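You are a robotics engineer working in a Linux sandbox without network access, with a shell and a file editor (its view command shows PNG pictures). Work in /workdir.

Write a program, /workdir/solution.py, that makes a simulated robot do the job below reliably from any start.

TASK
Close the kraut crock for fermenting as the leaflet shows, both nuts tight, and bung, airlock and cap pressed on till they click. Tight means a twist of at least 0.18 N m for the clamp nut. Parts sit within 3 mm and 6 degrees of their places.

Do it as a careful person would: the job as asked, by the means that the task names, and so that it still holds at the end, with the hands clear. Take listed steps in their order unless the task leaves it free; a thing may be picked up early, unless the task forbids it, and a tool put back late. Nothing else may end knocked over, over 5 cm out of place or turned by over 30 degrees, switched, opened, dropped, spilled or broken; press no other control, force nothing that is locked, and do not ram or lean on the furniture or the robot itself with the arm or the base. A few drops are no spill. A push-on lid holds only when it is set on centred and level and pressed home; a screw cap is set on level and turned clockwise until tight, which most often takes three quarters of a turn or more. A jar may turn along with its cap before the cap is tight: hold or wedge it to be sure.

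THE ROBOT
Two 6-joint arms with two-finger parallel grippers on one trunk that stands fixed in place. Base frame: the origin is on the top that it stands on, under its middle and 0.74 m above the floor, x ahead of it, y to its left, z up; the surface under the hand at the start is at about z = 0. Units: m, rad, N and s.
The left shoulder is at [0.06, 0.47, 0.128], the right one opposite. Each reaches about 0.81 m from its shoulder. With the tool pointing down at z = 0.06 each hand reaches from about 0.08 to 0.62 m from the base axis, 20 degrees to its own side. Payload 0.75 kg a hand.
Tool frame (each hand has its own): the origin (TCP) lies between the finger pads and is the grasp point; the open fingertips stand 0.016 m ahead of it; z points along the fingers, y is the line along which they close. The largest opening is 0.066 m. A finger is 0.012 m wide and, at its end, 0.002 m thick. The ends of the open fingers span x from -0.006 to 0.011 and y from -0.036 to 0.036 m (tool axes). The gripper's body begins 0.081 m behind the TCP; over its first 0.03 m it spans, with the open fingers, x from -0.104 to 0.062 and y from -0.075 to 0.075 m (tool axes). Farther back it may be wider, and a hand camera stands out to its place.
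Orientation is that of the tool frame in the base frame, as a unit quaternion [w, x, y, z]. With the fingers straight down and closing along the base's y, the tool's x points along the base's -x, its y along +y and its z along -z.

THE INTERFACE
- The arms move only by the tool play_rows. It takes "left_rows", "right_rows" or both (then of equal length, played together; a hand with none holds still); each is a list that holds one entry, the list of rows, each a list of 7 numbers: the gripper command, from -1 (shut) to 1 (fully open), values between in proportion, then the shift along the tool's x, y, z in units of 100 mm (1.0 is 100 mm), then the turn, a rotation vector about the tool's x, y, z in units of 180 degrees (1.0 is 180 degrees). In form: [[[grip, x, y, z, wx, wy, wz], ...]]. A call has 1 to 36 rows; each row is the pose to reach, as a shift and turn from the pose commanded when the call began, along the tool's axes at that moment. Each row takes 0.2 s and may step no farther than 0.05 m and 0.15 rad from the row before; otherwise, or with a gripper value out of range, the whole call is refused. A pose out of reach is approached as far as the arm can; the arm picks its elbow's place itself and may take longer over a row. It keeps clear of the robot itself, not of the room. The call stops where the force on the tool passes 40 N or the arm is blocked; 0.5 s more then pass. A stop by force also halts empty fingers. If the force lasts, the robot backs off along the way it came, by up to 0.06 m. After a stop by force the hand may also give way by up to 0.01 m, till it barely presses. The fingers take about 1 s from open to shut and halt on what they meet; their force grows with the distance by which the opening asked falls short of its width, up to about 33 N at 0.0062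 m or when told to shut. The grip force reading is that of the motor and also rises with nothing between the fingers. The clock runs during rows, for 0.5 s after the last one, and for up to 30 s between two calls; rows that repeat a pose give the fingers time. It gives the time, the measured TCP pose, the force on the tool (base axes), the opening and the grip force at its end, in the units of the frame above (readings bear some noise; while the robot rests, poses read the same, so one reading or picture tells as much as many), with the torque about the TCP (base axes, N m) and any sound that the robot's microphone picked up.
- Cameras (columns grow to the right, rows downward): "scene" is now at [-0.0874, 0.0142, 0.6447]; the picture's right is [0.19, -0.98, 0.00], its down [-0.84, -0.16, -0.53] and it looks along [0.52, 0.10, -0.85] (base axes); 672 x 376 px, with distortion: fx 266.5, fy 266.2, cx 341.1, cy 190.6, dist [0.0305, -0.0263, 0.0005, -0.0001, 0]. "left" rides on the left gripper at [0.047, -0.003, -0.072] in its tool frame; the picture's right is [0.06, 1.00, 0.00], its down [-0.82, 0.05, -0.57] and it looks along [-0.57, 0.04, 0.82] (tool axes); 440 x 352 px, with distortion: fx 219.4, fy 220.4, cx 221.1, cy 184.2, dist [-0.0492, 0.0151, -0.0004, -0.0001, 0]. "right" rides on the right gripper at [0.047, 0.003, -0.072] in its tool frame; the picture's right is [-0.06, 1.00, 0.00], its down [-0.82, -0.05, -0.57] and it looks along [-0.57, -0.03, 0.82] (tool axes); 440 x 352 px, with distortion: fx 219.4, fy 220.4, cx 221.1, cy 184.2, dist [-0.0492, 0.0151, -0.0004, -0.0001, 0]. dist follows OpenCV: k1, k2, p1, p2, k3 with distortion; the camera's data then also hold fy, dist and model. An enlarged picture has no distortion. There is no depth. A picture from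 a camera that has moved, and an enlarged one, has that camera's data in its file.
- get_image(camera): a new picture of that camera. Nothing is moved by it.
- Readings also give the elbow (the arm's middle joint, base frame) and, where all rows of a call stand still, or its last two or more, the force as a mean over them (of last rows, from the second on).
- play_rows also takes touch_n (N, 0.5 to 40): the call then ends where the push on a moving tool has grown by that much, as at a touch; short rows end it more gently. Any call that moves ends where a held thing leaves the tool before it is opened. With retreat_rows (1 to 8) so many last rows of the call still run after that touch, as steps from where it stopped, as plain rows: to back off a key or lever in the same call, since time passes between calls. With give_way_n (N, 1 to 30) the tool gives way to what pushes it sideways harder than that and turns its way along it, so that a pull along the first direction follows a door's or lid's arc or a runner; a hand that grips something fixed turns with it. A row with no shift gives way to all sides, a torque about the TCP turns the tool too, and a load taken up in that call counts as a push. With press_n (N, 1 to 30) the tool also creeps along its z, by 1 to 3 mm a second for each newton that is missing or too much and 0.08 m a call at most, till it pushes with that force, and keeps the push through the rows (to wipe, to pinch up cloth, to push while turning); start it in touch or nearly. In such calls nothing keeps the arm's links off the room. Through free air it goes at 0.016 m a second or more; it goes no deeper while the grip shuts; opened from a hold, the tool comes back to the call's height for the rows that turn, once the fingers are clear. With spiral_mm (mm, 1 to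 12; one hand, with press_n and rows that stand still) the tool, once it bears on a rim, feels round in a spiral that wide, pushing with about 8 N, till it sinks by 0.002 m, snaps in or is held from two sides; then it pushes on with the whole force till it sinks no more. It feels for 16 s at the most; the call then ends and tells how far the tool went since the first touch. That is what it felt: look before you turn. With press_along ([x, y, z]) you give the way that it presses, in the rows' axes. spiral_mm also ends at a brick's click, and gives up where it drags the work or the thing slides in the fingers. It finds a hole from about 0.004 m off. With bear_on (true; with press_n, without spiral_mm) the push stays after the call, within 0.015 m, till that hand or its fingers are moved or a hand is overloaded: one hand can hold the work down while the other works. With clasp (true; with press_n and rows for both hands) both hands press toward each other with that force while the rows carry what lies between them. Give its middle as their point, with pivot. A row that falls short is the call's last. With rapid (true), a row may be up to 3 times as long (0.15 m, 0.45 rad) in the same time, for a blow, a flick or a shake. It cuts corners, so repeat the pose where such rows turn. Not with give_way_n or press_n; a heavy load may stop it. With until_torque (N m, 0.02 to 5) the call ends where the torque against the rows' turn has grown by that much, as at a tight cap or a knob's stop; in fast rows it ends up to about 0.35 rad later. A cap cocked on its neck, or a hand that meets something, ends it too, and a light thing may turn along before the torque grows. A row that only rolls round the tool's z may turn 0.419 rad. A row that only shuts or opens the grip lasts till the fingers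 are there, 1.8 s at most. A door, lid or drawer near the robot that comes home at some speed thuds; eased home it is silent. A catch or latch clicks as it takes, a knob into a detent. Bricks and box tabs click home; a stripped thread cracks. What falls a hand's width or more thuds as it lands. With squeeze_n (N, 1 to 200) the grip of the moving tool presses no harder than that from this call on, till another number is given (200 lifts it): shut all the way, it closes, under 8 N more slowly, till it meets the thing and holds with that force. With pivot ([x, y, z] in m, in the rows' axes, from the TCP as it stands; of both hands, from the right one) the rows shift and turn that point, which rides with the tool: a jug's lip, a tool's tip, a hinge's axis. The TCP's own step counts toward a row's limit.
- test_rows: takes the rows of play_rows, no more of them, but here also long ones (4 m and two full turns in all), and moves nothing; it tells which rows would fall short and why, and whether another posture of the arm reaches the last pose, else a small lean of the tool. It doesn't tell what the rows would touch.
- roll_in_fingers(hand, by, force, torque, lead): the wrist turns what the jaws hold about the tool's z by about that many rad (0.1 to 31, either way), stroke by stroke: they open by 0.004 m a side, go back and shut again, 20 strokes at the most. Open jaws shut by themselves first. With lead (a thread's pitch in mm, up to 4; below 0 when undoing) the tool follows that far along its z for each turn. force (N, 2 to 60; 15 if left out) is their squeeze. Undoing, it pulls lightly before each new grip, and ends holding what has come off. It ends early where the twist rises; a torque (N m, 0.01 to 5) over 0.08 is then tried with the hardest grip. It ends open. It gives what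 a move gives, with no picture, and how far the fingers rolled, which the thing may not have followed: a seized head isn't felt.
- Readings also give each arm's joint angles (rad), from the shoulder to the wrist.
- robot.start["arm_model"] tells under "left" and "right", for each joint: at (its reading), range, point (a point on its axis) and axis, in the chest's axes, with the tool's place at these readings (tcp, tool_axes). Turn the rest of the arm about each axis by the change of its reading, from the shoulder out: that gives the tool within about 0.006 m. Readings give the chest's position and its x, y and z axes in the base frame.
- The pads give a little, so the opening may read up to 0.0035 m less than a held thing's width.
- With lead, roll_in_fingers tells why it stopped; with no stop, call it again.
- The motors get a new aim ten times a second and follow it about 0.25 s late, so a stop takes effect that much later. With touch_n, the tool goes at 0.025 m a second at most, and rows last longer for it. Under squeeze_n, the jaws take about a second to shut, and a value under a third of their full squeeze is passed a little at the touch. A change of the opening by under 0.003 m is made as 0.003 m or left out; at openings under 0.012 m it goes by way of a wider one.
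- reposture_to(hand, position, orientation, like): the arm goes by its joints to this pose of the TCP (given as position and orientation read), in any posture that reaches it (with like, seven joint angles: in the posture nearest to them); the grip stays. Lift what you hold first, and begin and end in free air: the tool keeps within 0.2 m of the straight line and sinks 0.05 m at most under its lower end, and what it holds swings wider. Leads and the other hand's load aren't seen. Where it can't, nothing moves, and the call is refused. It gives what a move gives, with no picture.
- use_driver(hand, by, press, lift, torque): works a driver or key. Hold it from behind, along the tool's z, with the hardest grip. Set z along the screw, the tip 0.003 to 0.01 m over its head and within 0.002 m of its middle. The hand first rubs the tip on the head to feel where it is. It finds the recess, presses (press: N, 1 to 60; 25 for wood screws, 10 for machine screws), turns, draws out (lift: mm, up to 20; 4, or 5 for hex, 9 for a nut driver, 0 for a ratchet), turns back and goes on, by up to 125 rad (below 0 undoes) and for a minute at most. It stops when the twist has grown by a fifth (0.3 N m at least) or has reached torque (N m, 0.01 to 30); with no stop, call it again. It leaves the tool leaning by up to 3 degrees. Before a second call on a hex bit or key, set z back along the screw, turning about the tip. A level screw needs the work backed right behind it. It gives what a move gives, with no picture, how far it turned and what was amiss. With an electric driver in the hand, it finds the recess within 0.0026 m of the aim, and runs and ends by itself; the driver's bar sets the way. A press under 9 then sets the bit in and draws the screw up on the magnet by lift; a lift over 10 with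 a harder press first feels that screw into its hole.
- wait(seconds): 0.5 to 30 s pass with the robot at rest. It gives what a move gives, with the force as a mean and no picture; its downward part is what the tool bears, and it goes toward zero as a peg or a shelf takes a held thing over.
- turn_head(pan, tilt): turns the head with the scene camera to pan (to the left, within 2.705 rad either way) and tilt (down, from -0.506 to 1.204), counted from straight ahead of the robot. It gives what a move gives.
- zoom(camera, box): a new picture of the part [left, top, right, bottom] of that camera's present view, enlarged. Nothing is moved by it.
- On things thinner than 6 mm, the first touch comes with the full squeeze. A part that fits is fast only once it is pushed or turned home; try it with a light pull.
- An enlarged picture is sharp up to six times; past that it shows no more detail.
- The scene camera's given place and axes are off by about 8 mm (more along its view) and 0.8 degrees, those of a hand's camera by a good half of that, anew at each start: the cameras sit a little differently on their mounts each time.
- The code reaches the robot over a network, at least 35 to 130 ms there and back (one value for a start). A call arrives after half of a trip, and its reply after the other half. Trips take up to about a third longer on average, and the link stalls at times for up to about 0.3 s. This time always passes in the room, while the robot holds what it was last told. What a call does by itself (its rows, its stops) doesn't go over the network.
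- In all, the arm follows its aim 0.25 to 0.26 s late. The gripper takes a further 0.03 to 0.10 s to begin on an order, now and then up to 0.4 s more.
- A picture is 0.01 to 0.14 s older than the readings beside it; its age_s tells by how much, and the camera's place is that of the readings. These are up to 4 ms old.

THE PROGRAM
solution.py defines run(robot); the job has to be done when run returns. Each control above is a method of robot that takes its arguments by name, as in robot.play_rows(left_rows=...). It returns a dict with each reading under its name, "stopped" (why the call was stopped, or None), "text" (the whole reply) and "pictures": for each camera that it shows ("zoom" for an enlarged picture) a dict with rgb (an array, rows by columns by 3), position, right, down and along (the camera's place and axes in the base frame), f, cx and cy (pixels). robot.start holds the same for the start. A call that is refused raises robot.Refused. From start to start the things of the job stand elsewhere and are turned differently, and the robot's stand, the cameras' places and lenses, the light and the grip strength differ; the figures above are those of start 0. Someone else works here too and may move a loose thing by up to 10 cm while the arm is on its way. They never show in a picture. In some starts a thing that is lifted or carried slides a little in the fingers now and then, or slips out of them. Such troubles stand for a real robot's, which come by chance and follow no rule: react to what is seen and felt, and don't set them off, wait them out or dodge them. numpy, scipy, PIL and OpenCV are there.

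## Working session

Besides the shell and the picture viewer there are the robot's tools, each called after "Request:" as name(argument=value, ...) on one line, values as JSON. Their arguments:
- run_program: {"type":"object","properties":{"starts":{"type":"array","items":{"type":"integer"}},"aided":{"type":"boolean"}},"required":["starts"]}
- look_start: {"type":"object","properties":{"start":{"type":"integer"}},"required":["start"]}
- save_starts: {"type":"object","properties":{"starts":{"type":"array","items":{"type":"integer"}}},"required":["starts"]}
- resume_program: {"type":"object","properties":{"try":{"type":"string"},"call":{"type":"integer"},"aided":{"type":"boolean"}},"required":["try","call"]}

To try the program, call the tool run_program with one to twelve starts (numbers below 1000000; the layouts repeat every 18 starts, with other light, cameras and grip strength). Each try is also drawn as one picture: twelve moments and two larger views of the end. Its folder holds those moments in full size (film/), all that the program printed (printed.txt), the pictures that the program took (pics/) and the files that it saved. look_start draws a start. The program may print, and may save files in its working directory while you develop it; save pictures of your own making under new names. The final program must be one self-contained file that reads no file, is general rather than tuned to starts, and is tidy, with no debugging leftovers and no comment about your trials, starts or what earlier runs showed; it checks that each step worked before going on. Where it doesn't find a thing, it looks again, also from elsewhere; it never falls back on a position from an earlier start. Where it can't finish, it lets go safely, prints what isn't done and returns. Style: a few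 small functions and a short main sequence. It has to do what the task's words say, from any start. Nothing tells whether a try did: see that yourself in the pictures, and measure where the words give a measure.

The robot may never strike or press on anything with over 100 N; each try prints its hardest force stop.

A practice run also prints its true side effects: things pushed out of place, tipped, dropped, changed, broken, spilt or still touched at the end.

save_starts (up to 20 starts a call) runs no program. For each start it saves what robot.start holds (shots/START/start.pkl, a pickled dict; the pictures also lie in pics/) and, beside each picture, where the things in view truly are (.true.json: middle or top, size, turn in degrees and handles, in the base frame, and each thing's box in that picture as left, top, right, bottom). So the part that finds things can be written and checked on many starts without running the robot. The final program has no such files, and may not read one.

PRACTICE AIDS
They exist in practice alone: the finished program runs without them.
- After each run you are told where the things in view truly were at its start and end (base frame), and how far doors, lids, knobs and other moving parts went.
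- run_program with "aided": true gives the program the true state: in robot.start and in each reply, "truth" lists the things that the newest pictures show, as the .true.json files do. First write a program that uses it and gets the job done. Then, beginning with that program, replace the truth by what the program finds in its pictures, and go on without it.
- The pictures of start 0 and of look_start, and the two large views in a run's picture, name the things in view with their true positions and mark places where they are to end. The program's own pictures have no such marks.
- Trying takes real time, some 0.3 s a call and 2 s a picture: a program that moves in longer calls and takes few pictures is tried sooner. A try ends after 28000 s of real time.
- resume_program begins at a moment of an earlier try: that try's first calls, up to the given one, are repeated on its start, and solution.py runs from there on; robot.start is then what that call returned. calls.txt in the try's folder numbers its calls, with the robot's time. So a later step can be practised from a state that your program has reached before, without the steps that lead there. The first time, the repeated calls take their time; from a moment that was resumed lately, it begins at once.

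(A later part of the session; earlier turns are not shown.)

```bash
cd /workdir && cat src/a_geometry.py src/b_shapes.py src/c_vision.py
```

```text
"""Closes a kraut crock: grid, stones, seal, lid, nuts, bung, airlock cup, bell and cap.

Parts are found by colour and measured by fitting their outlines to the pictures. Each arm is
calibrated against them, and each part is lined up with its seat by sight before it goes down.
Poses are 4 x 4 matrices in the base frame; shapes are given in mm.
"""
import contextlib
import copy
import itertools
from dataclasses import dataclass

import cv2
import numpy as np
from scipy.optimize import least_squares
from scipy.spatial.transform import Rotation

MM = 0.001
DEG = np.pi / 180


class Trouble(Exception):
    """A step did not work out."""


# ---------------------------------------------------------------- poses

def frame(shift=(0, 0, 0), turn=(0, 0, 0)):
    shift, turn = np.broadcast_arrays(np.array(shift, float), np.array(turn, float))
    pose = np.tile(np.eye(4), (shift.size // 3, 1, 1))
    pose[:, :3, :3] = Rotation.from_rotvec(turn.reshape(-1, 3).copy()).as_matrix()
    pose[:, :3, 3] = shift.reshape(-1, 3)
    return pose.reshape(*shift.shape[:-1], 4, 4)


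def spin(axis, angle):
    return frame(turn=np.multiply.outer(angle, np.eye(3)['xyz'.index(axis)]))


def up(height):
    return frame(np.multiply.outer(height, (0, 0, 1)))


def nudge(x):
    return frame(x[..., :3], x[..., 3:6])


def nudge_about(point, x):
    return frame(point) @ nudge(x) @ frame(-point)


def twist(pose):
    turn = Rotation.from_matrix(pose[..., :3, :3].reshape(-1, 3, 3)).as_rotvec()
    return np.concatenate([pose[..., :3, 3], turn.reshape(*pose.shape[:-2], 3)], -1)


def inv(pose):
    return np.linalg.inv(pose)


def apply(pose, points):
    return points @ pose[:3, :3].T + pose[:3, 3]


def norm(v):
    return np.linalg.norm(v, axis=-1)


def unit(v):
    return v / np.maximum(norm(v), 1e-12)[..., None]


def spread(shift, turn):
    """Six standard deviations, from mm and degrees."""
    return np.r_[np.ones(3) * shift * MM, np.ones(3) * turn * DEG]


def tilt(pose):
    return np.arccos(np.clip(pose[..., 2, 2], -1, 1))


# ---------------------------------------------------------------- shapes

def divide(points, step, scale=1):
    points = np.array(points, float)
    runs = [np.linspace(a, b, max(1, int(norm((b - a) * scale) / step + 0.99)), endpoint=False)
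            for a, b in zip(points, points[1:])]
    return np.vstack(runs + [points[-1:]])


def lathe(profile, at=(0, 0)):
    r, z = divide(profile, 6 if np.max(profile) > 60 else 4).T
    a = np.linspace(0, 2 * np.pi, 24 if r.max() < 5 else 56 if r.max() < 30 else 96, endpoint=False)
    return np.dstack([at[0] + np.outer(r, np.cos(a)), at[1] + np.outer(r, np.sin(a)), np.outer(z, a * 0 + 1)])


def loft(low, high, step=5):
    """A solid between two outlines of (x, y, z) corners."""
    corners = np.hstack([low, high])
    ring = divide([*corners, corners[0]], step * 1.4)[:-1]
    low, high = ring[:, :3], ring[:, 3:]
    levels = [low * 0 + low.mean(0), low, high, high * 0 + high.mean(0)]
    runs = [np.linspace(a, b, int(norm(b - a).mean() / step) + 1, endpoint=False) for a, b in zip(levels, levels[1:])]
    return np.vstack(runs + [levels[-1:]])


def prism(outline, z0, z1, step=5):
    return loft(*[[(x, y, z) for x, y in outline] for z in (z0, z1)], step)


def oblong(x0, x1, y0, y1, z):
    return np.array([(x0, y0, z), (x1, y0, z), (x1, y1, z), (x0, y1, z)], float)


def block(x0, x1, y, z0, z1, step=5):
    return loft(oblong(x0, x1, -y, y, z0), oblong(x0, x1, -y, y, z1), step)


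def arc(radius, chord):
    a = np.linspace(np.arcsin(chord / radius), np.pi - np.arcsin(chord / radius), 40)
    return radius * np.c_[np.cos(a), np.sin(a)]


def bore(radius, z, x):
    return lathe([(radius + 0.4, z + 0.01), (radius, z), (radius, z - 4)], (x, 0))


class Shape:
    """A mesh of quads, with the edges that may show as outline or crease."""

    def __init__(self, *skins, creases=True):
        self.skins, faces, edges = skins, [], []
        for skin in skins:
            v = skin * MM
            w = np.roll(v, -1, 1)
            quads = np.stack([v[:-1], w[:-1], w[1:], v[1:]], 2)
            n = unit(np.cross(quads[:, :, 2] - quads[:, :, 0], quads[:, :, 3] - quads[:, :, 1]))
            faces.append(np.concatenate([quads, n[:, :, None]], 2).reshape(-1, 5, 3))
            edges.append(np.stack([v[1:-1], w[1:-1], n[:-1], n[1:]], 2).reshape(-1, 4, 3))
            edges.append(np.stack([v[:-1], v[1:], np.roll(n, 1, 1), n], 2).reshape(-1, 4, 3))
        faces, edges = np.vstack(faces), np.vstack(edges)
        edges = edges[(edges[:, 2] * edges[:, 3]).sum(1) < 0.99999]
        self.quads, self.normals = faces[:, :4], faces[:, 4]
        self.points, self.along, self.sides = edges[:, :2].mean(1), edges[:, 1] - edges[:, 0], edges[:, 2:]
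        self.sharp = ((edges[:, 2] * edges[:, 3]).sum(1) < 0.3) & creases
        corners = faces[:, 0]
        self.cloud = corners[np.unique(np.round(corners / 0.005), axis=0, return_index=True)[1]]
        self.middle = (corners.min(0) + corners.max(0)) / 2
        self.radius = norm(corners - self.middle).max()
        self.area = np.cross(faces[:, 2] - faces[:, 0], faces[:, 3] - faces[:, 1])[:, 2].clip(0).sum() / 2


STUD = 80
SHAPES = {
    'crock': Shape(
        lathe([(49, 0), (59, 5.5), (63.5, 18), (64.5, 98), (65.8, 106), (67.8, 110), (67.8, 113), (67.2, 114.4), (65.7, 115),
               (57.6, 115), (56.8, 115.8), (56.8, 119.1), (56.1, 119.8), (54.7, 119.8), (54, 119.1), (54, 73.5), (0, 73.5)]),
        block(60, 92.7, 13.7, 102, 113.6), block(-92.7, -60, 13.7, 102, 113.6),
        *[lathe([(2.9, 113.6), (2.9, 148.1), (2.3, 148.7), (0, 148.7)], (x, 0)) for x in (STUD, -STUD)]),
    'holder': Shape(block(-60, 60, 25, 0, 23.3), bore(10.6, 23.3, -30), bore(5.6, 23.3, 30)),
    'leaflet': Shape(loft(*[[(x, -98, 4), (x, 53, 4), (x, 53, 265)] for x in (-210, 210)], 10)),
    'grid': Shape(lathe([(0, 0), (51, 0), (51, 3.8), (7, 3.8), (7, 36), (6.4, 37.4), (5, 38), (0, 38)])),
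    'stone': Shape(prism(arc(49.8, 9.3), 0, 14.4),
                   lathe([(7.7, 14.4), (7.7, 28.3), (7.1, 29.7), (5.7, 30.3), (0, 30.3)], (0, 27.9))),
    'seal': Shape(lathe([(57.8, 4), (57.8, 0.7), (58.5, 0), (65.9, 0), (66.6, 0.7), (66.6, 7.2), (65.9, 7.9), (58.5, 7.9),
                         (57.8, 7.2), (57.8, 4)])),
    'lid': Shape(prism([(94, 17), *arc(69, 17), (-94, 17), (-94, -17), *-arc(69, 17), (94, -17)], 0, 11.4),
                 lathe([(21.8, 11.4), (21.8, 25), (10, 25), (10, 11.4)]), bore(3.7, 11.4, STUD), bore(3.7, 11.4, -STUD)),
    'nut': Shape(lathe([(3.2, 5), (3.2, 0), (13.95, 0), (13.95, 14.6), (3.2, 14.6), (3.2, 10)])),
    'bung': Shape(lathe([(0, 0), (8.6, 0), (9.5, 12.2), (15, 12.2), (15, 22.4), (14.2, 23.2), (4.7, 23.2), (4.7, 18)])),
    'cup': Shape(lathe([(0, 0), (4, 0), (4.95, 2), (4.95, 19.2), (15.5, 19.2), (16.5, 20.2), (16.5, 59), (13.8, 59),
                        (13.8, 22)]), lathe([(16.4, 36.95), (16.55, 36.95), (16.55, 38.45), (16.4, 38.45)])),
    'bell': Shape(lathe([(0, 0), (10.75, 0), (10.75, 28.2), (9.75, 29.2), (0, 29.2)])),
    'cap': Shape(lathe([(0, 0), (19.85, 0), (19.85, 10.3), (18.85, 11.3), (0, 11.3)])),
}

DRUM = Shape(lathe([(0, -150), (71, -150), (71, -8), (0, -8)]))
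ARM_BASE = Shape(lathe([(0, 0), (125, 0), (125, 14), (75, 14), (75, 100), (50, 160), (0, 160)]))
POST = Shape(lathe([(0, 0), (45, 0), (45, 10), (0, 10)]), loft(oblong(-25, 25, -25, 25, 0), oblong(-90, -45, -22, 22, 480), 9))
HAND = Shape(block(-30, 30, 75, -110, -70, 16), block(36, 62, 16, -110, -63, 12), block(-115, -30, 28, -135, -82, 16),
             block(-40, 40, 40, -240, -110, 22))


def finger(back):
    """The finger on the +y side, from its tip to `back` along the tool's z."""
    tip = np.array([(-1.75, 0, 16), (8.16, 0, 16), (8.16, 1.6, 16), (-1.75, 1.6, 16)])
    knuckle = np.array([(-11, 1.6, -20), (14, 1.6, -20), (15.5, 17, -20), (-6, 12, -20)])
    skin = loft(tip + (knuckle - tip) * (16 - back) / 36, tip, 2 if back > -30 else 8)
    return [Shape(s, creases=False) for s in (skin, skin[:, ::-1] * (1, -1, 1))]


FINGER_TIPS, FINGERS = finger(-20), finger(-60)


def fingers(shapes, tool, opening):
    return [(shape, tool @ frame((0, side * opening / 2, 0))) for shape, side in zip(shapes, (1, -1))]


# ---------------------------------------------------------------- fitting shapes to pictures

def camera_pose(shot):
    axes = Rotation.from_matrix(np.array([shot['right'], shot['down'], shot['along']]).T)
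    return frame(shot['position'], axes.as_rotvec())


class Picture:
    def __init__(self, shot, pose):
        self.pose, self.rgb = pose, shot['rgb']
        self.f, self.centre = shot['f'], np.array([shot['cx'], shot['cy']])
        self.size = np.array(self.rgb.shape[1::-1])
        lab = cv2.cvtColor(self.rgb.astype(np.float32) / 255, cv2.COLOR_RGB2Lab)
        self.lab = cv2.GaussianBlur(lab, (0, 0), 0.6) * np.float32([1, 1.5, 1.5])
        self.screen, self.tints = np.full(self.rgb.shape[:2], 9, np.float32), None

    def pixels(self, pose, points):
        seen = apply(inv(self.pose) @ pose, points)
        return self.centre + self.f * seen[..., :2] / np.maximum(seen[..., 2:], 0.005), seen[..., 2]

    def on_level(self, pixels, height):
        rays = np.concatenate([(pixels - self.centre) / self.f, np.ones_like(pixels[..., :1])], -1) @ self.pose[:3, :3].T
        return self.pose[:3, 3] + rays * (height - self.pose[2, 3]) / np.minimum(rays[..., 2:], -0.01)

    def depths(self, bodies):
        """Depth map of (shape, pose) pairs."""
        depth, outlines, ranges = np.full_like(self.screen, 9), [np.zeros((0, 4, 2))], [[]]
        for shape, pose in bodies:
            eye = (inv(pose) @ self.pose)[:3, 3]
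            uv, z = self.pixels(pose, shape.quads[(shape.normals * (eye - shape.quads[:, 0])).sum(1) > 0])
            shown = (z.min(1) > 0.005) & (uv.max(1) > 0).all(1) & (uv.min(1) < self.size).all(1)
            outlines.append(uv[shown])
            ranges.append(z[shown].mean(1))
        outlines, ranges = np.rint(np.vstack(outlines) * 8).astype(np.int32), np.concatenate(ranges)
        for i in np.argsort(-ranges):
            cv2.fillConvexPoly(depth, outlines[i], ranges[i], 8, 3)
        return depth

    def hide_behind(self, bodies, margin=4):
        self.screen = np.minimum(self.screen, cv2.erode(self.depths(bodies), np.ones((2 * margin + 1,) * 2)))

    def with_hidden(self, bodies):
        """A copy in which what lies behind the bodies is left out."""
        picture = copy.copy(self)
        picture.hide_behind(bodies, 2)
        return picture

    def visible(self, shape, pose, depth):
        """Indices of the shape's edges that should show."""
        front = (shape.sides * ((inv(pose) @ self.pose)[:3, 3] - shape.points)[:, None]).sum(2) > 0
        uv, z = self.pixels(pose, shape.points)
        edge = (front[:, 0] != front[:, 1]) | (shape.sharp & front.all(1))
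        i = np.flatnonzero(edge & (z > 0.01) & (uv > 4).all(1) & (uv < self.size - 5).all(1))
        u, v = np.rint(uv[i]).astype(int).T
        return i[z[i] < np.minimum(cv2.dilate(depth, np.ones((3, 3))), self.screen)[v, u] + 0.004]

    def edges(self, shape, pose, i):
        """Middles, directions and weights (by length) of edges in the picture."""
        uv = self.pixels(pose, shape.points[i])[0]
        along = (self.pixels(pose, shape.points[i] + shape.along[i] / 10)[0] - uv) * 10
        return uv, unit(along), np.minimum(norm(along) / 5, 2)

    def match(self, shape, pose, i, reach):
        """For each edge: the best step in the picture within reach pixels, its normal, weight and strength."""
        uv, along, length = self.edges(shape, pose, i)
        if not len(i):
            return uv, along, length, length
        across, offsets = along[:, ::-1] * (1, -1), np.arange(-2 * reach - 3, 2 * reach + 4) / 2
        profile = sum(sample(self.lab, (uv + k * along)[:, None] + offsets[:, None] * across[:, None])
                      for k in (-1.5, 0, 1.5)) / 3
        steps = norm(profile[:, 2:] - profile[:, :-2])
        a, b, c, offsets = steps[:, :-2], steps[:, 1:-1], steps[:, 2:], offsets[2:-2]
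        peaks = b * (b > a) * (b >= c)
        best = np.arange(len(i)), np.argmax(peaks * np.exp(-(offsets / reach) ** 2), 1)
        offset = offsets[best[1]] + np.clip((a - c) / np.minimum(a - 2 * b + c, -1e-6), -1, 1)[best] / 4
        return uv + offset[:, None] * across, across, length, peaks[best] ** 2 / (peaks[best] ** 2 + 25)


def sample(image, uv):
    return cv2.remap(image, uv.astype(np.float32), None, cv2.INTER_LINEAR, borderMode=cv2.BORDER_REPLICATE)


@dataclass
class Fit:
    x: np.ndarray
    covariance: np.ndarray
    matched: np.ndarray
    expected: np.ndarray

    def quality(self, bodies=slice(None)):
        """Share of the visible edges that were found."""
        return self.matched[bodies].sum() / max(self.expected[bodies].sum(), 10)


def fit(pictures, scene, sigma, reaches=(8, 5, 3, 2, 2), start=None):
    """Finds the x (prior: 0 +- sigma) for which scene(x), one list of (shape, pose) a picture, fits best."""
    x = np.zeros(len(sigma)) if start is None else start
    for reach in reaches:
        found = []
        for picture, bodies in zip(pictures, scene(x)):
            depth = picture.depths(bodies)
            for shape, pose in bodies:
                i = picture.visible(shape, pose, depth)
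                found.append((picture, i, *picture.match(shape, pose, i, reach)))

        def misfit(y):
            return np.concatenate([((picture.pixels(pose, shape.points[i])[0] - uv) * across).sum(1)
                                   for (shape, pose), (picture, i, uv, across, *_)
                                   in zip(itertools.chain(*scene(y)), found)])

        length, strength = (np.concatenate([f[k] for f in found]) for k in (4, 5))
        before = misfit(x)
        slopes = np.stack([(misfit(x + step / 1000) - before) * 1000 for step in np.diag(sigma)], 1)
        after = before
        for scale in np.maximum(0.35, reach / 3 * 0.75 ** np.arange(8)):
            weight = length * strength / (1 + (after / scale) ** 2) ** 2 / (1 + scale ** 2)
            covariance = inv(slopes.T @ (weight[:, None] * slopes) + np.eye(len(x)))
            step = -covariance @ (slopes.T @ (weight * before) + x / sigma)
            after = before + slopes @ step
        x = x + step * sigma
    body = np.repeat(np.arange(len(found)), [len(f[1]) for f in found])
    matched, expected = (np.bincount(body, length * hit, len(found)) for hit in ((abs(after) < 1) & (strength > 0.2), 1))
    return Fit(x, covariance * np.outer(sigma, sigma), matched, expected)


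def search(picture, scenes, reach):
    """Slides each list of (shape, pose) up to reach pixels across the picture; gives the best one's index and shift."""
    step = max(1.0, reach / 14)
    lab = cv2.GaussianBlur(picture.lab, (0, 0), step * 0.7)
    gx, gy = (cv2.Sobel(lab, -1, *d) * step for d in ((1, 0), (0, 1)))
    steps = np.array([norm(gx * np.sin(a) - gy * np.cos(a)) for a in np.arange(12) * np.pi / 12])
    steps = (steps - np.roll(steps, 6, 0)) / (steps + 30) * (picture.screen > 0.12)
    steps = np.pad(steps, [(0, 0)] + [(int(reach) + 2,) * 2] * 2)
    offsets = np.arange(-reach, reach + 0.1, step)
    shifts, scores = np.stack(np.meshgrid(offsets, offsets), -1).reshape(-1, 1, 2), []
    for bodies in scenes:
        depth = picture.depths(bodies)
        edges = [picture.edges(shape, pose, picture.visible(shape, pose, depth)) for shape, pose in bodies]
        uv, along, length = (np.concatenate(column) for column in zip(*edges))
        some = slice(None, None, len(uv) // 400 + 1)
        u, v = np.rint(uv[some] + shifts + int(reach) + 2).astype(int).transpose(2, 0, 1)
        bins = np.rint(np.arctan2(along[some, 1], along[some, 0]) * 12 / np.pi).astype(int) % 12
        scores.append(steps[bins, v, u] @ length[some] / (length[some].sum() + 10))
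    best, shift = np.unravel_index(np.argmax(scores), np.shape(scores))
    return best, shifts[shift, 0]


def measure(picture, scenes, basis, reach, sigma):
    """Fits the likeliest list of (shape, pose) as one body that lies up to reach metres aside.

    It shifts along and turns about the axes of basis. Gives the new poses and the fit's quality.
    """
    def fitted(bodies, start):
        def scene(x):
            return [[(shape, basis @ nudge(x) @ inv(basis) @ pose) for shape, pose in bodies]]

        result = fit([picture], scene, sigma, (10, 8, 5, 3, 2, 2) if start.any() else (6, 4, 3, 2, 2), start)
        return [pose for _, pose in scene(result.x)[0]], result.quality()

    uv, distance = picture.pixels(basis, np.eye(4, 3, -1) * MM)
    best, shift = search(picture, scenes, reach * picture.f / distance[0])
    slopes = (uv[1:] - uv[0]).T / MM * sigma[:3]
    start = np.r_[sigma[:3] * (shift @ inv(slopes @ slopes.T + np.eye(2)) @ slopes), 0, 0, 0]
    return max(fitted(scenes[0], np.zeros(6)), fitted(scenes[best], start), key=lambda found: found[1])


def measure_one(picture, shape, poses, reach, sigma, basis=None):
    basis = frame(apply(poses[0], shape.middle)) if basis is None else basis
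    (pose,), quality = measure(picture, [[(shape, pose)] for pose in poses], basis, reach, sigma)
    return pose, quality


class Camera:
    """Subclasses give lens (a whole picture), viewpoint and shoot(box)."""

    def whole(self):
        return self.shoot([0, 0, *self.lens.size.tolist()])

    def close_up(self, point, radius):
        x, y, z = apply(inv(self.viewpoint), point)
        z, size = max(z, 0.01), self.lens.size
        height = np.clip(2.4 * self.lens.f * max(radius, 0.04) / z + 8, size[1] / 6, size[1])
        half = size * height / size[1] / 2
        centre = np.clip(self.lens.centre + self.lens.f * np.array([x, y]) / z, half, size - half)
        return self.shoot(np.r_[centre - half, centre + half].round(1).tolist())


class Head(Camera):
    def __init__(self, robot):
        self.robot, self.correction = robot, np.eye(4)
        robot.turn_head(pan=0.0, tilt=1.0)
        shot = robot.get_image(camera='scene')['pictures']['scene']
        self.lens = Picture(shot, camera_pose(shot))

    @property
    def viewpoint(self):
        return self.correction @ self.lens.pose

    def shoot(self, box):
        shot = self.robot.zoom(camera='scene', box=box)['pictures']['zoom']
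        return Picture(shot, self.correction @ camera_pose(shot))

    def overview(self):
        return [self.shoot((np.tile(self.lens.size, 2) * (x, y, x + 0.54, y + 0.54)).round().tolist())
                for x in (0.0, 0.46) for y in (0.08, 0.46)]
```

```bash
cd /workdir && cat src/d_parts.py src/e_arm.py
```

```text
# ---------------------------------------------------------------- the parts and where they are

# Colour against the table's: log red/green, log blue/green, log brightness; then the tolerance of each.
COLOURS = {
    'crock': (0.47, -0.47, -0.80, 0.20, 0.22, 0.35), 'holder': (0.44, -0.55, -0.50, 0.12, 0.15, 0.35),
    'lid': (0.35, -0.52, -0.05, 0.12, 0.16, 0.35), 'grid': (0.13, -0.12, 0.45, 0.09, 0.09, 0.32),
    'stone': (0.14, -0.14, -0.10, 0.09, 0.09, 0.50), 'seal': (0.95, -0.45, -0.55, 0.40, 0.22, 0.60),
    'nut': (-0.42, 0.42, -0.45, 0.27, 0.25, 0.60), 'bung': (0.13, -0.07, -0.95, 0.16, 0.16, 0.50),
    'cup': (0.05, -0.075, 0.27, 0.05, 0.05, 0.25), 'bell': (1.30, -0.15, -0.65, 0.40, 0.20, 0.55),
    'cap': (0.33, -1.50, -0.25, 0.22, 0.60, 0.50),
}
TABLE = (0, 0, -0.2, 0.07, 0.07, 0.45)
CELL = 0.003
AREA = np.dstack(np.meshgrid(np.arange(-0.1, 0.7, CELL), np.arange(-0.58, 0.7, CELL), indexing='ij'))
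OPEN_TABLE = (norm(AREA) > 0.075) & ((AREA[..., 0] > 0.08) | (abs(AREA[..., 1]) < 0.36))
LYING = {'cup': 16.5, 'bell': 10.75, 'nut': 13.95, 'bung': 13.3}


@dataclass(eq=False)
class Part:
    kind: str
    pose: np.ndarray = None
    in_hand: np.ndarray = None
    fitted: bool = False
    squashed: Shape = None
    not_at: np.ndarray = None
    misses: int = 0
    turns: float = 0

    @property
    def shape(self):
        return self.squashed or SHAPES[self.kind]

    @property
    def body(self):
        return self.shape, self.pose

    @property
    def middle(self):
        return apply(self.pose, self.shape.middle)

    def stand_at(self, middle):
        self.pose = frame(middle, (0, 0, np.arctan2(self.pose[1, 0], self.pose[0, 0]))) @ frame(-self.shape.middle)

    def rests(self, position, step=5):
        """The ways in which it can lie on the table with its middle over a position, in groups."""
        middle = self.shape.middle
        turns = spin('z', np.arange(0, 180 if self.kind in ('crock', 'lid') else 360, step) * DEG)
        ways = [(np.eye(4)[None] if self.kind not in ('crock', 'holder', 'lid', 'stone') else turns, middle[2])]
        if self.kind in LYING:
            ways.append((turns[::2] @ spin('y', np.pi / 2), LYING[self.kind] * MM))
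        return [frame((*position[:2], height)) @ turned @ frame(-middle) for turned, height in ways]


def best_turn(picture, bodies, widest):
    """The turn about the first body's axis at which lugs, ears and nuts fit best; the round middle is left out."""
    shape, axis = bodies[0]
    turns = axis @ spin('z', np.arange(-widest, widest + 1, 3) * DEG) @ inv(axis)
    return turns[search(picture.with_hidden([(DRUM, axis @ up(2 * shape.middle[2]))]),
                        [[(shape, turn @ pose) for shape, pose in bodies] for turn in turns], 6)[0]]


def locate(picture, part, groups, reach, sigma):
    """The best fit of a part from groups of poses, and its quality. What lies on its side is tried end for end."""
    tried = [measure_one(picture, part.shape, poses, reach, sigma) for poses in groups]
    pose = max(tried, key=lambda found: found[1])[0]
    if 1 < tilt(pose) < 2.1:
        waist = np.array([0, 0, 0.0384]) if part.kind == 'cup' else part.shape.middle
        swapped = pose @ frame(waist) @ spin('y', np.pi) @ frame(-waist)
        tried.append(measure_one(picture, part.shape, [swapped], reach, sigma))
    elif part.kind in ('crock', 'lid'):
        tried.append(measure_one(picture, part.shape, [best_turn(picture, [(part.shape, pose)], 90) @ pose], 0.004, sigma))
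    return max(tried, key=lambda found: found[1])


def tints(picture):
    """Each pixel's colour against that of the table round it, as in COLOURS."""
    r, g, b = np.log(cv2.GaussianBlur(picture.rgb.astype(np.float32), (0, 0), 0.8) + 10).transpose(2, 0, 1)
    colour = np.dstack([r - g, b - g, (r + g + b) / 3])
    ground = picture.on_level(np.dstack(np.meshgrid(*map(np.arange, picture.size))), 0)
    bare = (norm((ground[..., :2] - (0.25, 0.05)) / (0.35, 0.55)) < 1) & (picture.screen > 8)
    if not bare.any():
        return colour * np.nan
    usual = np.median(colour[bare], 0)
    table = (abs(colour - usual) < (0.06, 0.06, 0.4)).all(2).astype(np.float32)[..., None]
    near = cv2.blur(np.dstack([(colour - usual) * table, table]), (91, 91))
    return colour - usual - near[..., :3] / (near[..., 3:] + 0.02)


def has_colour(picture, part, pose):
    """Whether the part's colour shows where it would be in a pose."""
    shown = picture.depths([(part.shape, pose)]) < np.minimum(picture.screen + 0.004, 8)
    colour = np.array(COLOURS[part.kind])
    alike = (abs(tints(picture)[shown] - colour[:3]) < colour[3:] * (1.3, 1.3, 3)).all(1)
    return alike.sum() > 0.4 * len(alike) + 30


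def from_above(pictures, colour, height):
    """Map over AREA of where the pictures show a colour, and of where they see at all."""
    points = np.dstack([AREA, AREA[..., 0] * 0 + height])
    alike, seen = np.zeros((2, *AREA.shape[:2]), np.float32)
    for picture in pictures:
        if picture.tints is None:
            picture.tints = tints(picture)
        uv = picture.pixels(np.eye(4), points)[0]
        shown = (sample(picture.screen, uv) > 8) & ((uv > 0) & (uv < picture.size)).all(2)
        alike += shown * sample((abs(picture.tints - colour[:3]) < colour[3:]).all(2).astype(np.float32), uv)
        seen += shown
    return alike / np.maximum(seen, 1), seen > 0


def sightings(part, pictures):
    """Places where a patch of the part's colour and size lies on the table, the likeliest first."""
    shape = part.shape
    alike, seen = from_above(pictures, COLOURS[part.kind], shape.middle[2])
    other = np.maximum(alike, seen - from_above(pictures, TABLE, shape.middle[2])[0])
    span = int(shape.radius * 1.5 / CELL) + 5
    r = np.hypot(*np.mgrid[-span:span + 1, -span:span + 1]) * CELL / (shape.radius + CELL)
    ring = (r > 1.15) & (r <= r[0, span])
    score = np.minimum(cv2.filter2D(alike, -1, (r < 1) * (1 - 0.3 * r * r)) * CELL ** 2 / shape.area, 1.2)
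    score *= np.maximum(0, 1 - 1.3 * cv2.filter2D(other, -1, ring / ring.sum())) ** 2 * OPEN_TABLE
    for _ in range(3):
        if score.max() < 0.12:
            return
        distance = norm(AREA - AREA[np.unravel_index(score.argmax(), score.shape)])
        score[distance < max(shape.radius, 0.03)] = 0
        yield np.r_[np.average(AREA[distance < shape.radius], 0, alike[distance < shape.radius] + 1e-6), shape.middle[2]]


class Bench:
    """All that is known about the things on the table."""

    def __init__(self, head, arms):
        self.head, self.arms = head, arms
        kinds = 'leaflet crock holder lid grid seal stone stone cap bell nut nut bung cup'
        self.parts = [Part(kind) for kind in kinds.split()]
        self.crock = self.named('crock')[0]
        self.fixtures = [(POST, np.eye(4))] + [(ARM_BASE, frame(arm.shoulder * (1, 1, 0))) for arm in arms]

    def named(self, *kinds):
        return [part for kind in kinds for part in self.parts if part.kind == kind]

    def known(self, but=()):
        return [part for part in self.parts if part.pose is not None and part not in but]

    def bodies(self, but=()):
        return self.fixtures + [part.body for part in self.known(but)]

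    def assembly(self, but=None):
        """The crock and the parts that show on it."""
        hidden = [but] + self.named('grid', 'stone') * self.named('lid')[0].fitted
        return [self.crock] + [part for part in self.parts if part.fitted and part not in hidden]

    def clicks(self):
        """Push fits heard going home, less those heard coming loose."""
        return sum(arm.clicks for arm in self.arms)

    def move_crock(self, motion):
        for part in self.known(self.named('leaflet')):
            if part.middle[2] > 0.06:
                part.pose = motion @ part.pose

    def find_leaflet(self, doubt):
        """The leaflet stands somewhere at the back, facing the robot; doubt is that of the table's height in mm."""
        picture, leaflet = self.head.whole(), self.named('leaflet')[0]
        picture.hide_behind(self.bodies([leaflet]), 2)
        groups = [[frame((x, y, 0), (0, 0, yaw * DEG)) for y in (0, -0.15, 0.15) for yaw in range(-105, -74, 3)]
                  for x in (0.58, 0.65, 0.72)]
        pose, quality = locate(picture, leaflet, groups, 0.1, spread([60, 60, doubt], [doubt / 8, doubt / 8, 5]))
        if quality > 0.5:
            leaflet.pose = pose

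    def identify(self, part, camera, position, doubt):
        """Looks closely at a position, and takes the part's pose from there if its outline fits."""
        picture = camera.close_up(position, part.shape.radius + 0.015)
        if camera in self.arms:
            camera.masked(picture)
        picture.hide_behind(self.bodies([part]), 2)
        sigma = spread([30, 30, doubt], [doubt / 8, doubt / 8, 6])
        pose, quality = locate(picture, part, part.rests(position), 0.012 + part.shape.radius / 4, sigma)
        if quality > 0.42:
            part.pose = pose
        return quality > 0.42

    def spot(self, camera, parts, doubt=2.0, pictures=None):
        """Looks for those of the parts that have no pose."""
        missing = [part for part in parts if part.pose is None and part.kind in COLOURS]
        if missing:
            pictures = pictures or camera.overview()
            for picture in pictures:
                picture.hide_behind(self.bodies())
        for part in missing:
            places = [place for place in sightings(part, pictures)
                      if camera is not self.head or part.not_at is None or norm(place - part.not_at) > 0.02]
            if any(self.identify(part, camera, place, doubt) for place in places):
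                for picture in pictures:
                    picture.hide_behind([part.body])

    def crock_motion(self, picture, parts, reach, widest):
        """How the crock has slid and turned (by up to some degrees) in a picture, and the fit's quality."""
        def slid(motion, reach):
            poses, quality = measure(picture, [[(part.shape, motion @ part.pose) for part in parts]],
                                     motion @ self.crock.pose @ up(0.13), reach,
                                     spread([reach / MM, reach / MM, 0.05], [0.005, 0.005, 3]))
            return poses[0] @ inv(self.crock.pose), quality

        motion, quality = slid(np.eye(4), reach)
        turn = best_turn(picture, [(part.shape, motion @ part.pose) for part in parts], widest) if widest else np.eye(4)
        return (motion, quality) if turn[0, 0] > 0.9999 else max((motion, quality), slid(turn @ motion, 0.006), key=lambda f: f[1])

    def follow_crock(self):
        """Measures the crock, with all that is on it, from the head; searches round about if it has moved."""
        for reach in (0.012, 0.11, 0.012):
            picture = self.head.close_up(apply(self.crock.pose, np.array([0, 0, 0.1])), 0.09 + reach)
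            motion, quality = self.crock_motion(picture, self.assembly(), reach, 90)
            if quality > 0.5 or reach > 0.1:
                self.move_crock(motion)
            if quality > 0.5 and reach < 0.1:
                return
        raise Trouble('the crock is not to be seen')

    def find_on_crock(self, part, place):
        """Looks from the head for a part at or near its place on the crock."""
        picture = self.head.close_up(place[:3, 3], 0.09)
        picture.hide_behind([other.body for other in self.assembly(but=part)], 1)
        tilts = [frame(turn=(x * DEG, y * DEG, 0)) for x in (0, -4, 4) for y in (0, -4, 4)]
        groups = [[place], [place @ up(0.004) @ tilted for tilted in tilts]]
        pose, quality = locate(picture, part, groups, 0.012, spread([8, 8, 1], [2, 2, 5]))
        part.pose = pose if quality > 0.4 and has_colour(picture, part, pose) else None

    def refresh(self):
        """Forgets loose parts where the head sees bare table, and looks for all that are missing."""
        pictures = self.head.overview()
        loose = [part for part in self.parts if not part.fitted and part.kind in HANDLES]
        bare = from_above(pictures, TABLE, 0.005)[0]
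        for part in loose:
            if part.pose is not None and part.middle[2] < 0.06:
                i, j = np.rint((apply(part.pose, part.shape.cloud)[:, :2] - AREA[0, 0]) / CELL).astype(int).T
                if bare[i.clip(0, len(bare) - 1), j.clip(0, bare.shape[1] - 1)].mean() > 0.8:
                    part.pose = None
        self.spot(self.head, loose, pictures=pictures)

    def level(self):
        """Corrects the head camera's height and tilt so that the large things stand upright on z = 0."""
        rows = [np.eye(3, 4) / (0.015, 0.014, 0.014, 1)]
        for part in self.known(self.named('leaflet')):
            rows.append(np.r_[1, part.middle[:2], part.pose[2, 3]] * part.shape.radius / 0.06 / MM)
            rows.append(np.c_[np.eye(2, 3, 1), -part.pose[:2, 2]] * part.shape.radius / 0.1 / (0.4 * DEG))
        height, along_x, along_y = least_squares(lambda p: np.vstack(rows) @ np.r_[p, -1], np.zeros(3), loss='soft_l1').x
        correction = frame((0, 0, -height), (-along_y, along_x, 0))
        self.head.correction = correction @ self.head.correction
        for part in self.known():
            eye, middle = self.head.viewpoint[:3, 3], apply(correction, part.middle)
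            part.stand_at(eye + (middle - eye) * (part.shape.middle[2] - eye[2]) / (middle[2] - eye[2]))

    def take_stock(self):
        """Levels the head camera by the large things, then looks for the rest."""
        large = self.named('crock', 'holder', 'lid', 'grid')
        self.find_leaflet(12)
        self.spot(self.head, large, doubt=12)
        self.level()
        for part in large:
            if part.pose is not None:
                self.identify(part, self.head, part.middle, 6)
        self.level()
        self.find_leaflet(3)
        self.spot(self.head, self.parts)
# ---------------------------------------------------------------- the arms

STICTION = np.array([2.5, 18, 6, 4, 6, 4]) / 1000
DITHER = np.array([5, 0, 12, 8, 12, 8]) / 1000
SAG = np.array([0, -10, -6, 0, 0, 0]) / 1000
SAG_WHEN_STRETCHED = np.array([0, -23, 0, 0, 0, 0]) / 1000
STIFFNESS = np.array([200, 150, 280, 120, 120, 13])
WIDEST = 0.066


def pointing(position, yaw=0.0, lean=0.0, toward=None):
    """Tool pose that points down, leaning so that the fingers point toward an azimuth."""
    toward = yaw if toward is None else toward
    return frame(position) @ spin('z', toward) @ spin('y', -lean) @ spin('z', yaw - toward) @ spin('y', np.pi)


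class Arm(Camera):
    """Joint angles q are those read by the motors; poses are true ones, as far as calibrated."""

    def __init__(self, robot, side):
        self.robot, self.side, self.sign = robot, side, 1 if side == 'left' else -1
        model = robot.start['arm_model'][side]
        shoulder, elbow, wrist, tcp = np.array([*(model['point'][j] for j in (1, 3, 5)), model['tcp']])
        self.shoulder = shoulder + robot.start['chest position']
        self.upper, self.fore, self.hand = norm(elbow - shoulder), norm(wrist - elbow), norm(tcp - wrist)
        self.crook = np.arccos((elbow - shoulder)[2] / self.upper) - model['at'][1]
        self.low, self.high = np.array([[-1.32, -1.7, 0.72, -2.2, 0.3, -2.92], [1.32, 1.17, 2.95, 2.2, 2.12, 2.92]])
        self.errors, self.mount_error, self.sightings, self.clicks = np.zeros(18), np.zeros(6), [], 0
        self.read(robot.start)
        self.lens = Picture(robot.start['pictures'][side], None)
        self.mount = inv(self.forward(self.q)) @ camera_pose(robot.start['pictures'][side])
        self.aim, self.sag, self.grip, self.load = self.q, np.zeros(6), 1.0, None
        self.troubled, self.trim = False, np.eye(4)

    def forearm(self, q):
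        return (frame(self.shoulder) @ spin('z', q[..., 0]) @ spin('y', q[..., 1] + self.crook) @ up(self.upper)
                @ spin('y', q[..., 2] - self.crook))

    def forward(self, q):
        return (self.forearm(q) @ up(self.fore) @ spin('z', q[..., 3]) @ spin('y', q[..., 4]) @ spin('z', q[..., 5])
                @ up(self.hand))

    def inverse(self, pose, least_bend=0.0):
        x, y, z = np.moveaxis(pose[..., :3, 3] - self.hand * pose[..., :3, 2] - self.shoulder, -1, 0)
        cosine = (x * x + y * y + z * z - self.upper ** 2 - self.fore ** 2) / (2 * self.upper * self.fore)
        swing, bend = np.arctan2(y, x), np.arccos(np.clip(cosine, -1, np.cos(least_bend)))
        lift = np.arctan2(np.hypot(x, y), z) - np.arctan2(self.fore * np.sin(bend), self.upper + self.fore * np.cos(bend))
        r = spin('y', -lift - bend) @ spin('z', -swing) @ pose
        return np.stack([swing, lift - self.crook, bend + self.crook, np.arctan2(r[..., 1, 2], r[..., 0, 2]),
                         tilt(r), np.arctan2(r[..., 2, 1], -r[..., 2, 0])], -1)

    def tool_at(self, q, errors=None):
        errors = self.errors if errors is None else errors
        return self.trim @ nudge(errors[6:12]) @ self.forward(q + errors[:6])

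    def camera_at(self, q, errors=None):
        errors = self.errors if errors is None else errors
        return self.tool_at(q, errors) @ nudge_about(self.mount[:3, 3], errors[12:]) @ self.mount

    def joints_for(self, pose):
        return self.inverse(inv(self.trim @ nudge(self.errors[6:12])) @ pose, 0.5 + self.errors[2]) - self.errors[:6]

    def slack(self, q):
        """How far the joints are inside their useful range."""
        return np.minimum(q - self.low, self.high - q).min(-1)

    def holding(self, q):
        """The aim that holds the joints at q against gravity."""
        return q + SAG + SAG_WHEN_STRETCHED * np.sin(q[..., 1:2] + self.crook) + self.sag

    def learn_sag(self, error):
        self.sag = np.clip(self.sag + error, -0.015, 0.015)

    @property
    def tool(self):
        return self.tool_at(self.q)

    def read(self, reply):
        w, x, y, z = reply[self.side + '_orientation']
        self.q = self.inverse(frame(reply[self.side + '_position'], Rotation.from_quat([x, y, z, w]).as_rotvec()))
        self.opening, self.reply = reply[self.side + '_grip_width'], reply
        self.clicks += str(reply.get('heard')).count('snap') - str(reply.get('heard')).count('pop')

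    def rows(self, path, start):
        steps = twist(inv(self.forward(start)) @ self.forward(np.array(path))) * np.repeat([10, 1 / np.pi], 3)
        for before, turn in zip(steps[:-1, 3:], steps[1:, 3:]):
            if norm(turn - before) > 1:
                turn -= 2 * unit(turn)
        return {self.side + '_rows': [[[self.grip, *step] for step in steps.tolist()]]}

    def play(self, path, **options):
        """Plays joint aims as rows. Tells whether they all ran; any stop but one on torque is trouble."""
        path = self.between([self.aim, *path])
        for first in range(0, len(path), 20):
            piece = path[first:first + 20]
            self.read(self.robot.play_rows(**self.rows(piece, self.aim), **options))
            stop = self.reply['stopped']
            self.aim = self.q if stop else piece[-1]
            if stop and 'torque grew' in stop:
                return False
            if stop or abs(self.aim - self.q).max() > 0.2:
                self.anchor(self.holding(self.q))
                raise Trouble(f'the arm was held up: {stop}')
        return True

    def between(self, waypoints, pace=1.0):
        """Joint aims through the waypoints, close enough to be rows."""
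        path = []
        for a, b in zip(waypoints, waypoints[1:]):
            poses = self.forward(np.linspace(a, b, 9))
            steps = twist(inv(poses[:-1]) @ poses[1:])
            count = 8 * max(norm(steps[:, :3]).max() / 0.04, norm(steps[:, 3:]).max() / 0.13) / pace
            path += list(np.linspace(a, b, int(count) + 2)[1:])
        return path

    def can_follow(self, waypoints):
        """Asks the robot whether this way keeps clear of its own body."""
        path = self.between(waypoints)
        path = path[::-1][::len(path) // 30 + 1][::-1]
        return 'every row is in reach' in self.robot.test_rows(**self.rows(path, self.aim))['text']

    def anchor(self, aim):
        """Commands an aim close by outright, so that later rows count from a known pose."""
        self.aim, pose = aim, self.forward(aim)
        self.read(self.robot.reposture_to(hand=self.side, position=pose[:3, 3].tolist(), like=np.insert(aim, 2, 0).tolist(),
                                          orientation=np.roll(Rotation.from_matrix(pose[:3, :3]).as_quat(), 1).tolist()))

    def follow(self, path, free=True, **options):
        """Takes the joints along a path, drawing each against its friction; in free air it learns their sag."""
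        path = np.array([self.q, *path])
        ways, mark = np.zeros_like(path), self.q
        for i, q in enumerate(path[1:], 1):
            moved = abs(q - mark) > 0.002
            ways[i], mark = np.where(moved, np.sign(q - mark), ways[i - 1]), np.where(moved, q, mark)
        aims = (self.holding(path) + STICTION * ways)[1:]
        done = self.play([*aims, aims[-1]], **options)
        if done and free:
            self.learn_sag(0.5 * (path[-1] - self.q) * abs(ways[-1]))
        return done

    def line(self, goal, step=0.01, **options):
        """Takes the tool straight to a pose."""
        start = self.tool
        way = twist(inv(start) @ goal)
        count = int(max(norm(way[:3]) / step, norm(way[3:]) / 0.08)) + 1
        return self.follow(self.joints_for(start @ nudge(np.outer(np.arange(1, count + 1) / count, way))), **options)

    def shoulder_still(self, goal):
        """Joints that reach the goal's position with the shoulder, the stickiest joint, left where it is."""
        q = self.joints_for(goal)
        slopes = twist(inv(goal) @ self.tool_at(q + np.eye(6) * 1e-4)).T * 1e4 / spread(0.2, 0.6)[:, None]
        lag = self.q[1] - q[1]
        return q + np.insert(np.linalg.lstsq(np.delete(slopes, 1, 1), -slopes[:, 1] * lag, None)[0], 1, lag)

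    def settle(self, goal, within=0.5, point=(0, 0, 0)):
        """Brings a point of the tool within some mm of its goal, shaking the joints free of their friction."""
        for _ in range(3):
            if abs(self.joints_for(goal)[1] - self.q[1]) > 0.009:
                self.line(goal)
        for attempt in range(5):
            error = apply(goal, np.array(point)) - apply(self.tool, np.array(point))
            if norm(error * (1, 1, 0.4)) < within * MM and norm(twist(inv(goal) @ self.tool)[3:]) < 0.03:
                return
            q = self.shoulder_still(goal)
            aim = frame(apply(goal, np.array(point)) - apply(self.tool_at(q), np.array(point))) @ goal
            q = self.shoulder_still(aim)
            if attempt:
                self.learn_sag(0.6 * (self.shoulder_still(frame(error) @ aim) - q))
            self.play([self.holding(q) + DITHER * share for share in (*(-0.82) ** np.arange(13), 0, 0)])

    def swung(self, pose, height):
        """The pose as the shoulder alone would lift it by a height."""
        return self.tool_at(self.joints_for(pose) - np.eye(6)[1] * height / norm((pose[:3, 3] - self.shoulder)[:2]))

    def lower(self, depth):
        """Lets the tool down, or till it bears lightly, by the shoulder alone: the other joints stay as settled."""
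        lever = norm((self.tool[:3, 3] - self.shoulder)[:2])
        goal = self.q[1] + depth / lever
        for _ in range(30):
            level, left = self.holding(self.q)[1] + STICTION[1], goal - self.q[1]
            aim = level + min(left, 0.016)
            if left < 0.0005 / lever or self.aim[1] > level + 0.024:
                return
            lifts = np.linspace(self.aim[1], max(aim, self.aim[1] + np.clip(left, 0.003, 0.008)), 4)[[1, 2, 3, 3]]
            self.play([np.r_[self.aim[0], lift, self.aim[2:]] for lift in lifts])

    def come_down(self, goal, within, point=(0, 0, 0)):
        self.settle(self.swung(goal, 0.003), within, point)
        self.lower(apply(self.tool, np.array(point))[2] - apply(goal, np.array(point))[2])

    def relax(self):
        self.play([self.holding(self.q)] * 2)

    def press(self, goal, force, point):
        """Aims at a pose and so far beyond it that a point of the tool presses straight down with a force."""
        q = self.joints_for(goal)
        heights = (self.tool_at(q + np.eye(7, 6, -1) * 1e-4) @ np.r_[point, 1])[:, 2]
        torques = force * (heights[0] - heights[1:]) * 1e4
        aim = self.holding(q) + torques / STIFFNESS + STICTION * np.tanh(torques)
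        self.play(self.between([self.aim, aim], 0.1) + [aim] * 2)

    def open(self, width):
        self.grip = float(np.clip(2 * width / WIDEST - 1, -1, 1))
        self.play([self.aim])

    def close(self, force):
        self.grip = -1.0
        self.play([self.aim], squeeze_n=force)

    @property
    def viewpoint(self):
        return self.camera_at(self.q)

    def shoot(self, box):
        shot = self.robot.zoom(camera=self.side, box=box)['pictures']['zoom']
        self.q = self.inverse(camera_pose(shot) @ inv(self.mount))
        return Picture(shot, self.viewpoint)

    def masked(self, picture):
        picture.hide_behind(fingers(FINGERS, self.tool, self.opening))
        return picture

    def overview(self):
        return [self.masked(self.whole())]

    def calibrate_mount(self):
        """Finds how the camera sits, from the fingers' outlines at two openings."""
        views = []
        for self.grip in (0.0, 1.0):
            self.play([self.aim])
            views.append((self.whole(), self.tool, self.opening))
        result = fit([view[0] for view in views],
                     lambda x: [fingers(FINGER_TIPS, tool @ inv(nudge_about(self.mount[:3, 3], x)), opening)
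                                for _, tool, opening in views], spread(4, 0.4), (14, 10, 6, 4, 2, 2))
        self.errors[12:] = self.mount_error = result.x

    def calibrate_joints(self, picture, landmarks):
        """Adds where the landmarks show the camera to be, and solves for the joints' offsets anew."""
        def seen_from(x):
            return [(shape, picture.pose @ inv(picture.pose @ nudge(x)) @ pose) for shape, pose in landmarks]

        rolls = np.outer(np.arange(-8, 9, 2) * DEG, np.eye(6)[5])
        best, (du, dv) = search(picture, [seen_from(x) for x in rolls], 42 if len(self.sightings) < 3 else 14)
        start = rolls[best] + np.array([0, 0, 0, dv, -du, 0]) * 0.85 / picture.f
        result = fit([picture], lambda x: [seen_from(x)], spread(15, 4), (12, 10, 8, 5, 3, 2, 2), start)
        if result.quality() < 0.5 or result.matched.sum() < 60:
            return
        weights = np.linalg.cholesky(inv(9 * result.covariance + np.diag(spread(0.7, 0.2) ** 2))).T
        self.sightings.append((self.q, inv(picture.pose @ nudge(result.x)), weights))
        qs, measured, weights = map(np.array, zip(*self.sightings))
        prior, sigma = np.r_[np.zeros(12), self.mount_error], np.r_[[2 * DEG] * 6, spread([10, 10, 2], [0.3, 0.3, 1]), spread(1, 0.3)]

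        def misfit(errors):
            seen = weights @ twist(measured @ self.camera_at(qs, errors))[..., None]
            return np.r_[seen.ravel(), (errors - prior) / sigma]

        self.errors = least_squares(misfit, self.errors, x_scale=sigma, loss='soft_l1', f_scale=2).x
```

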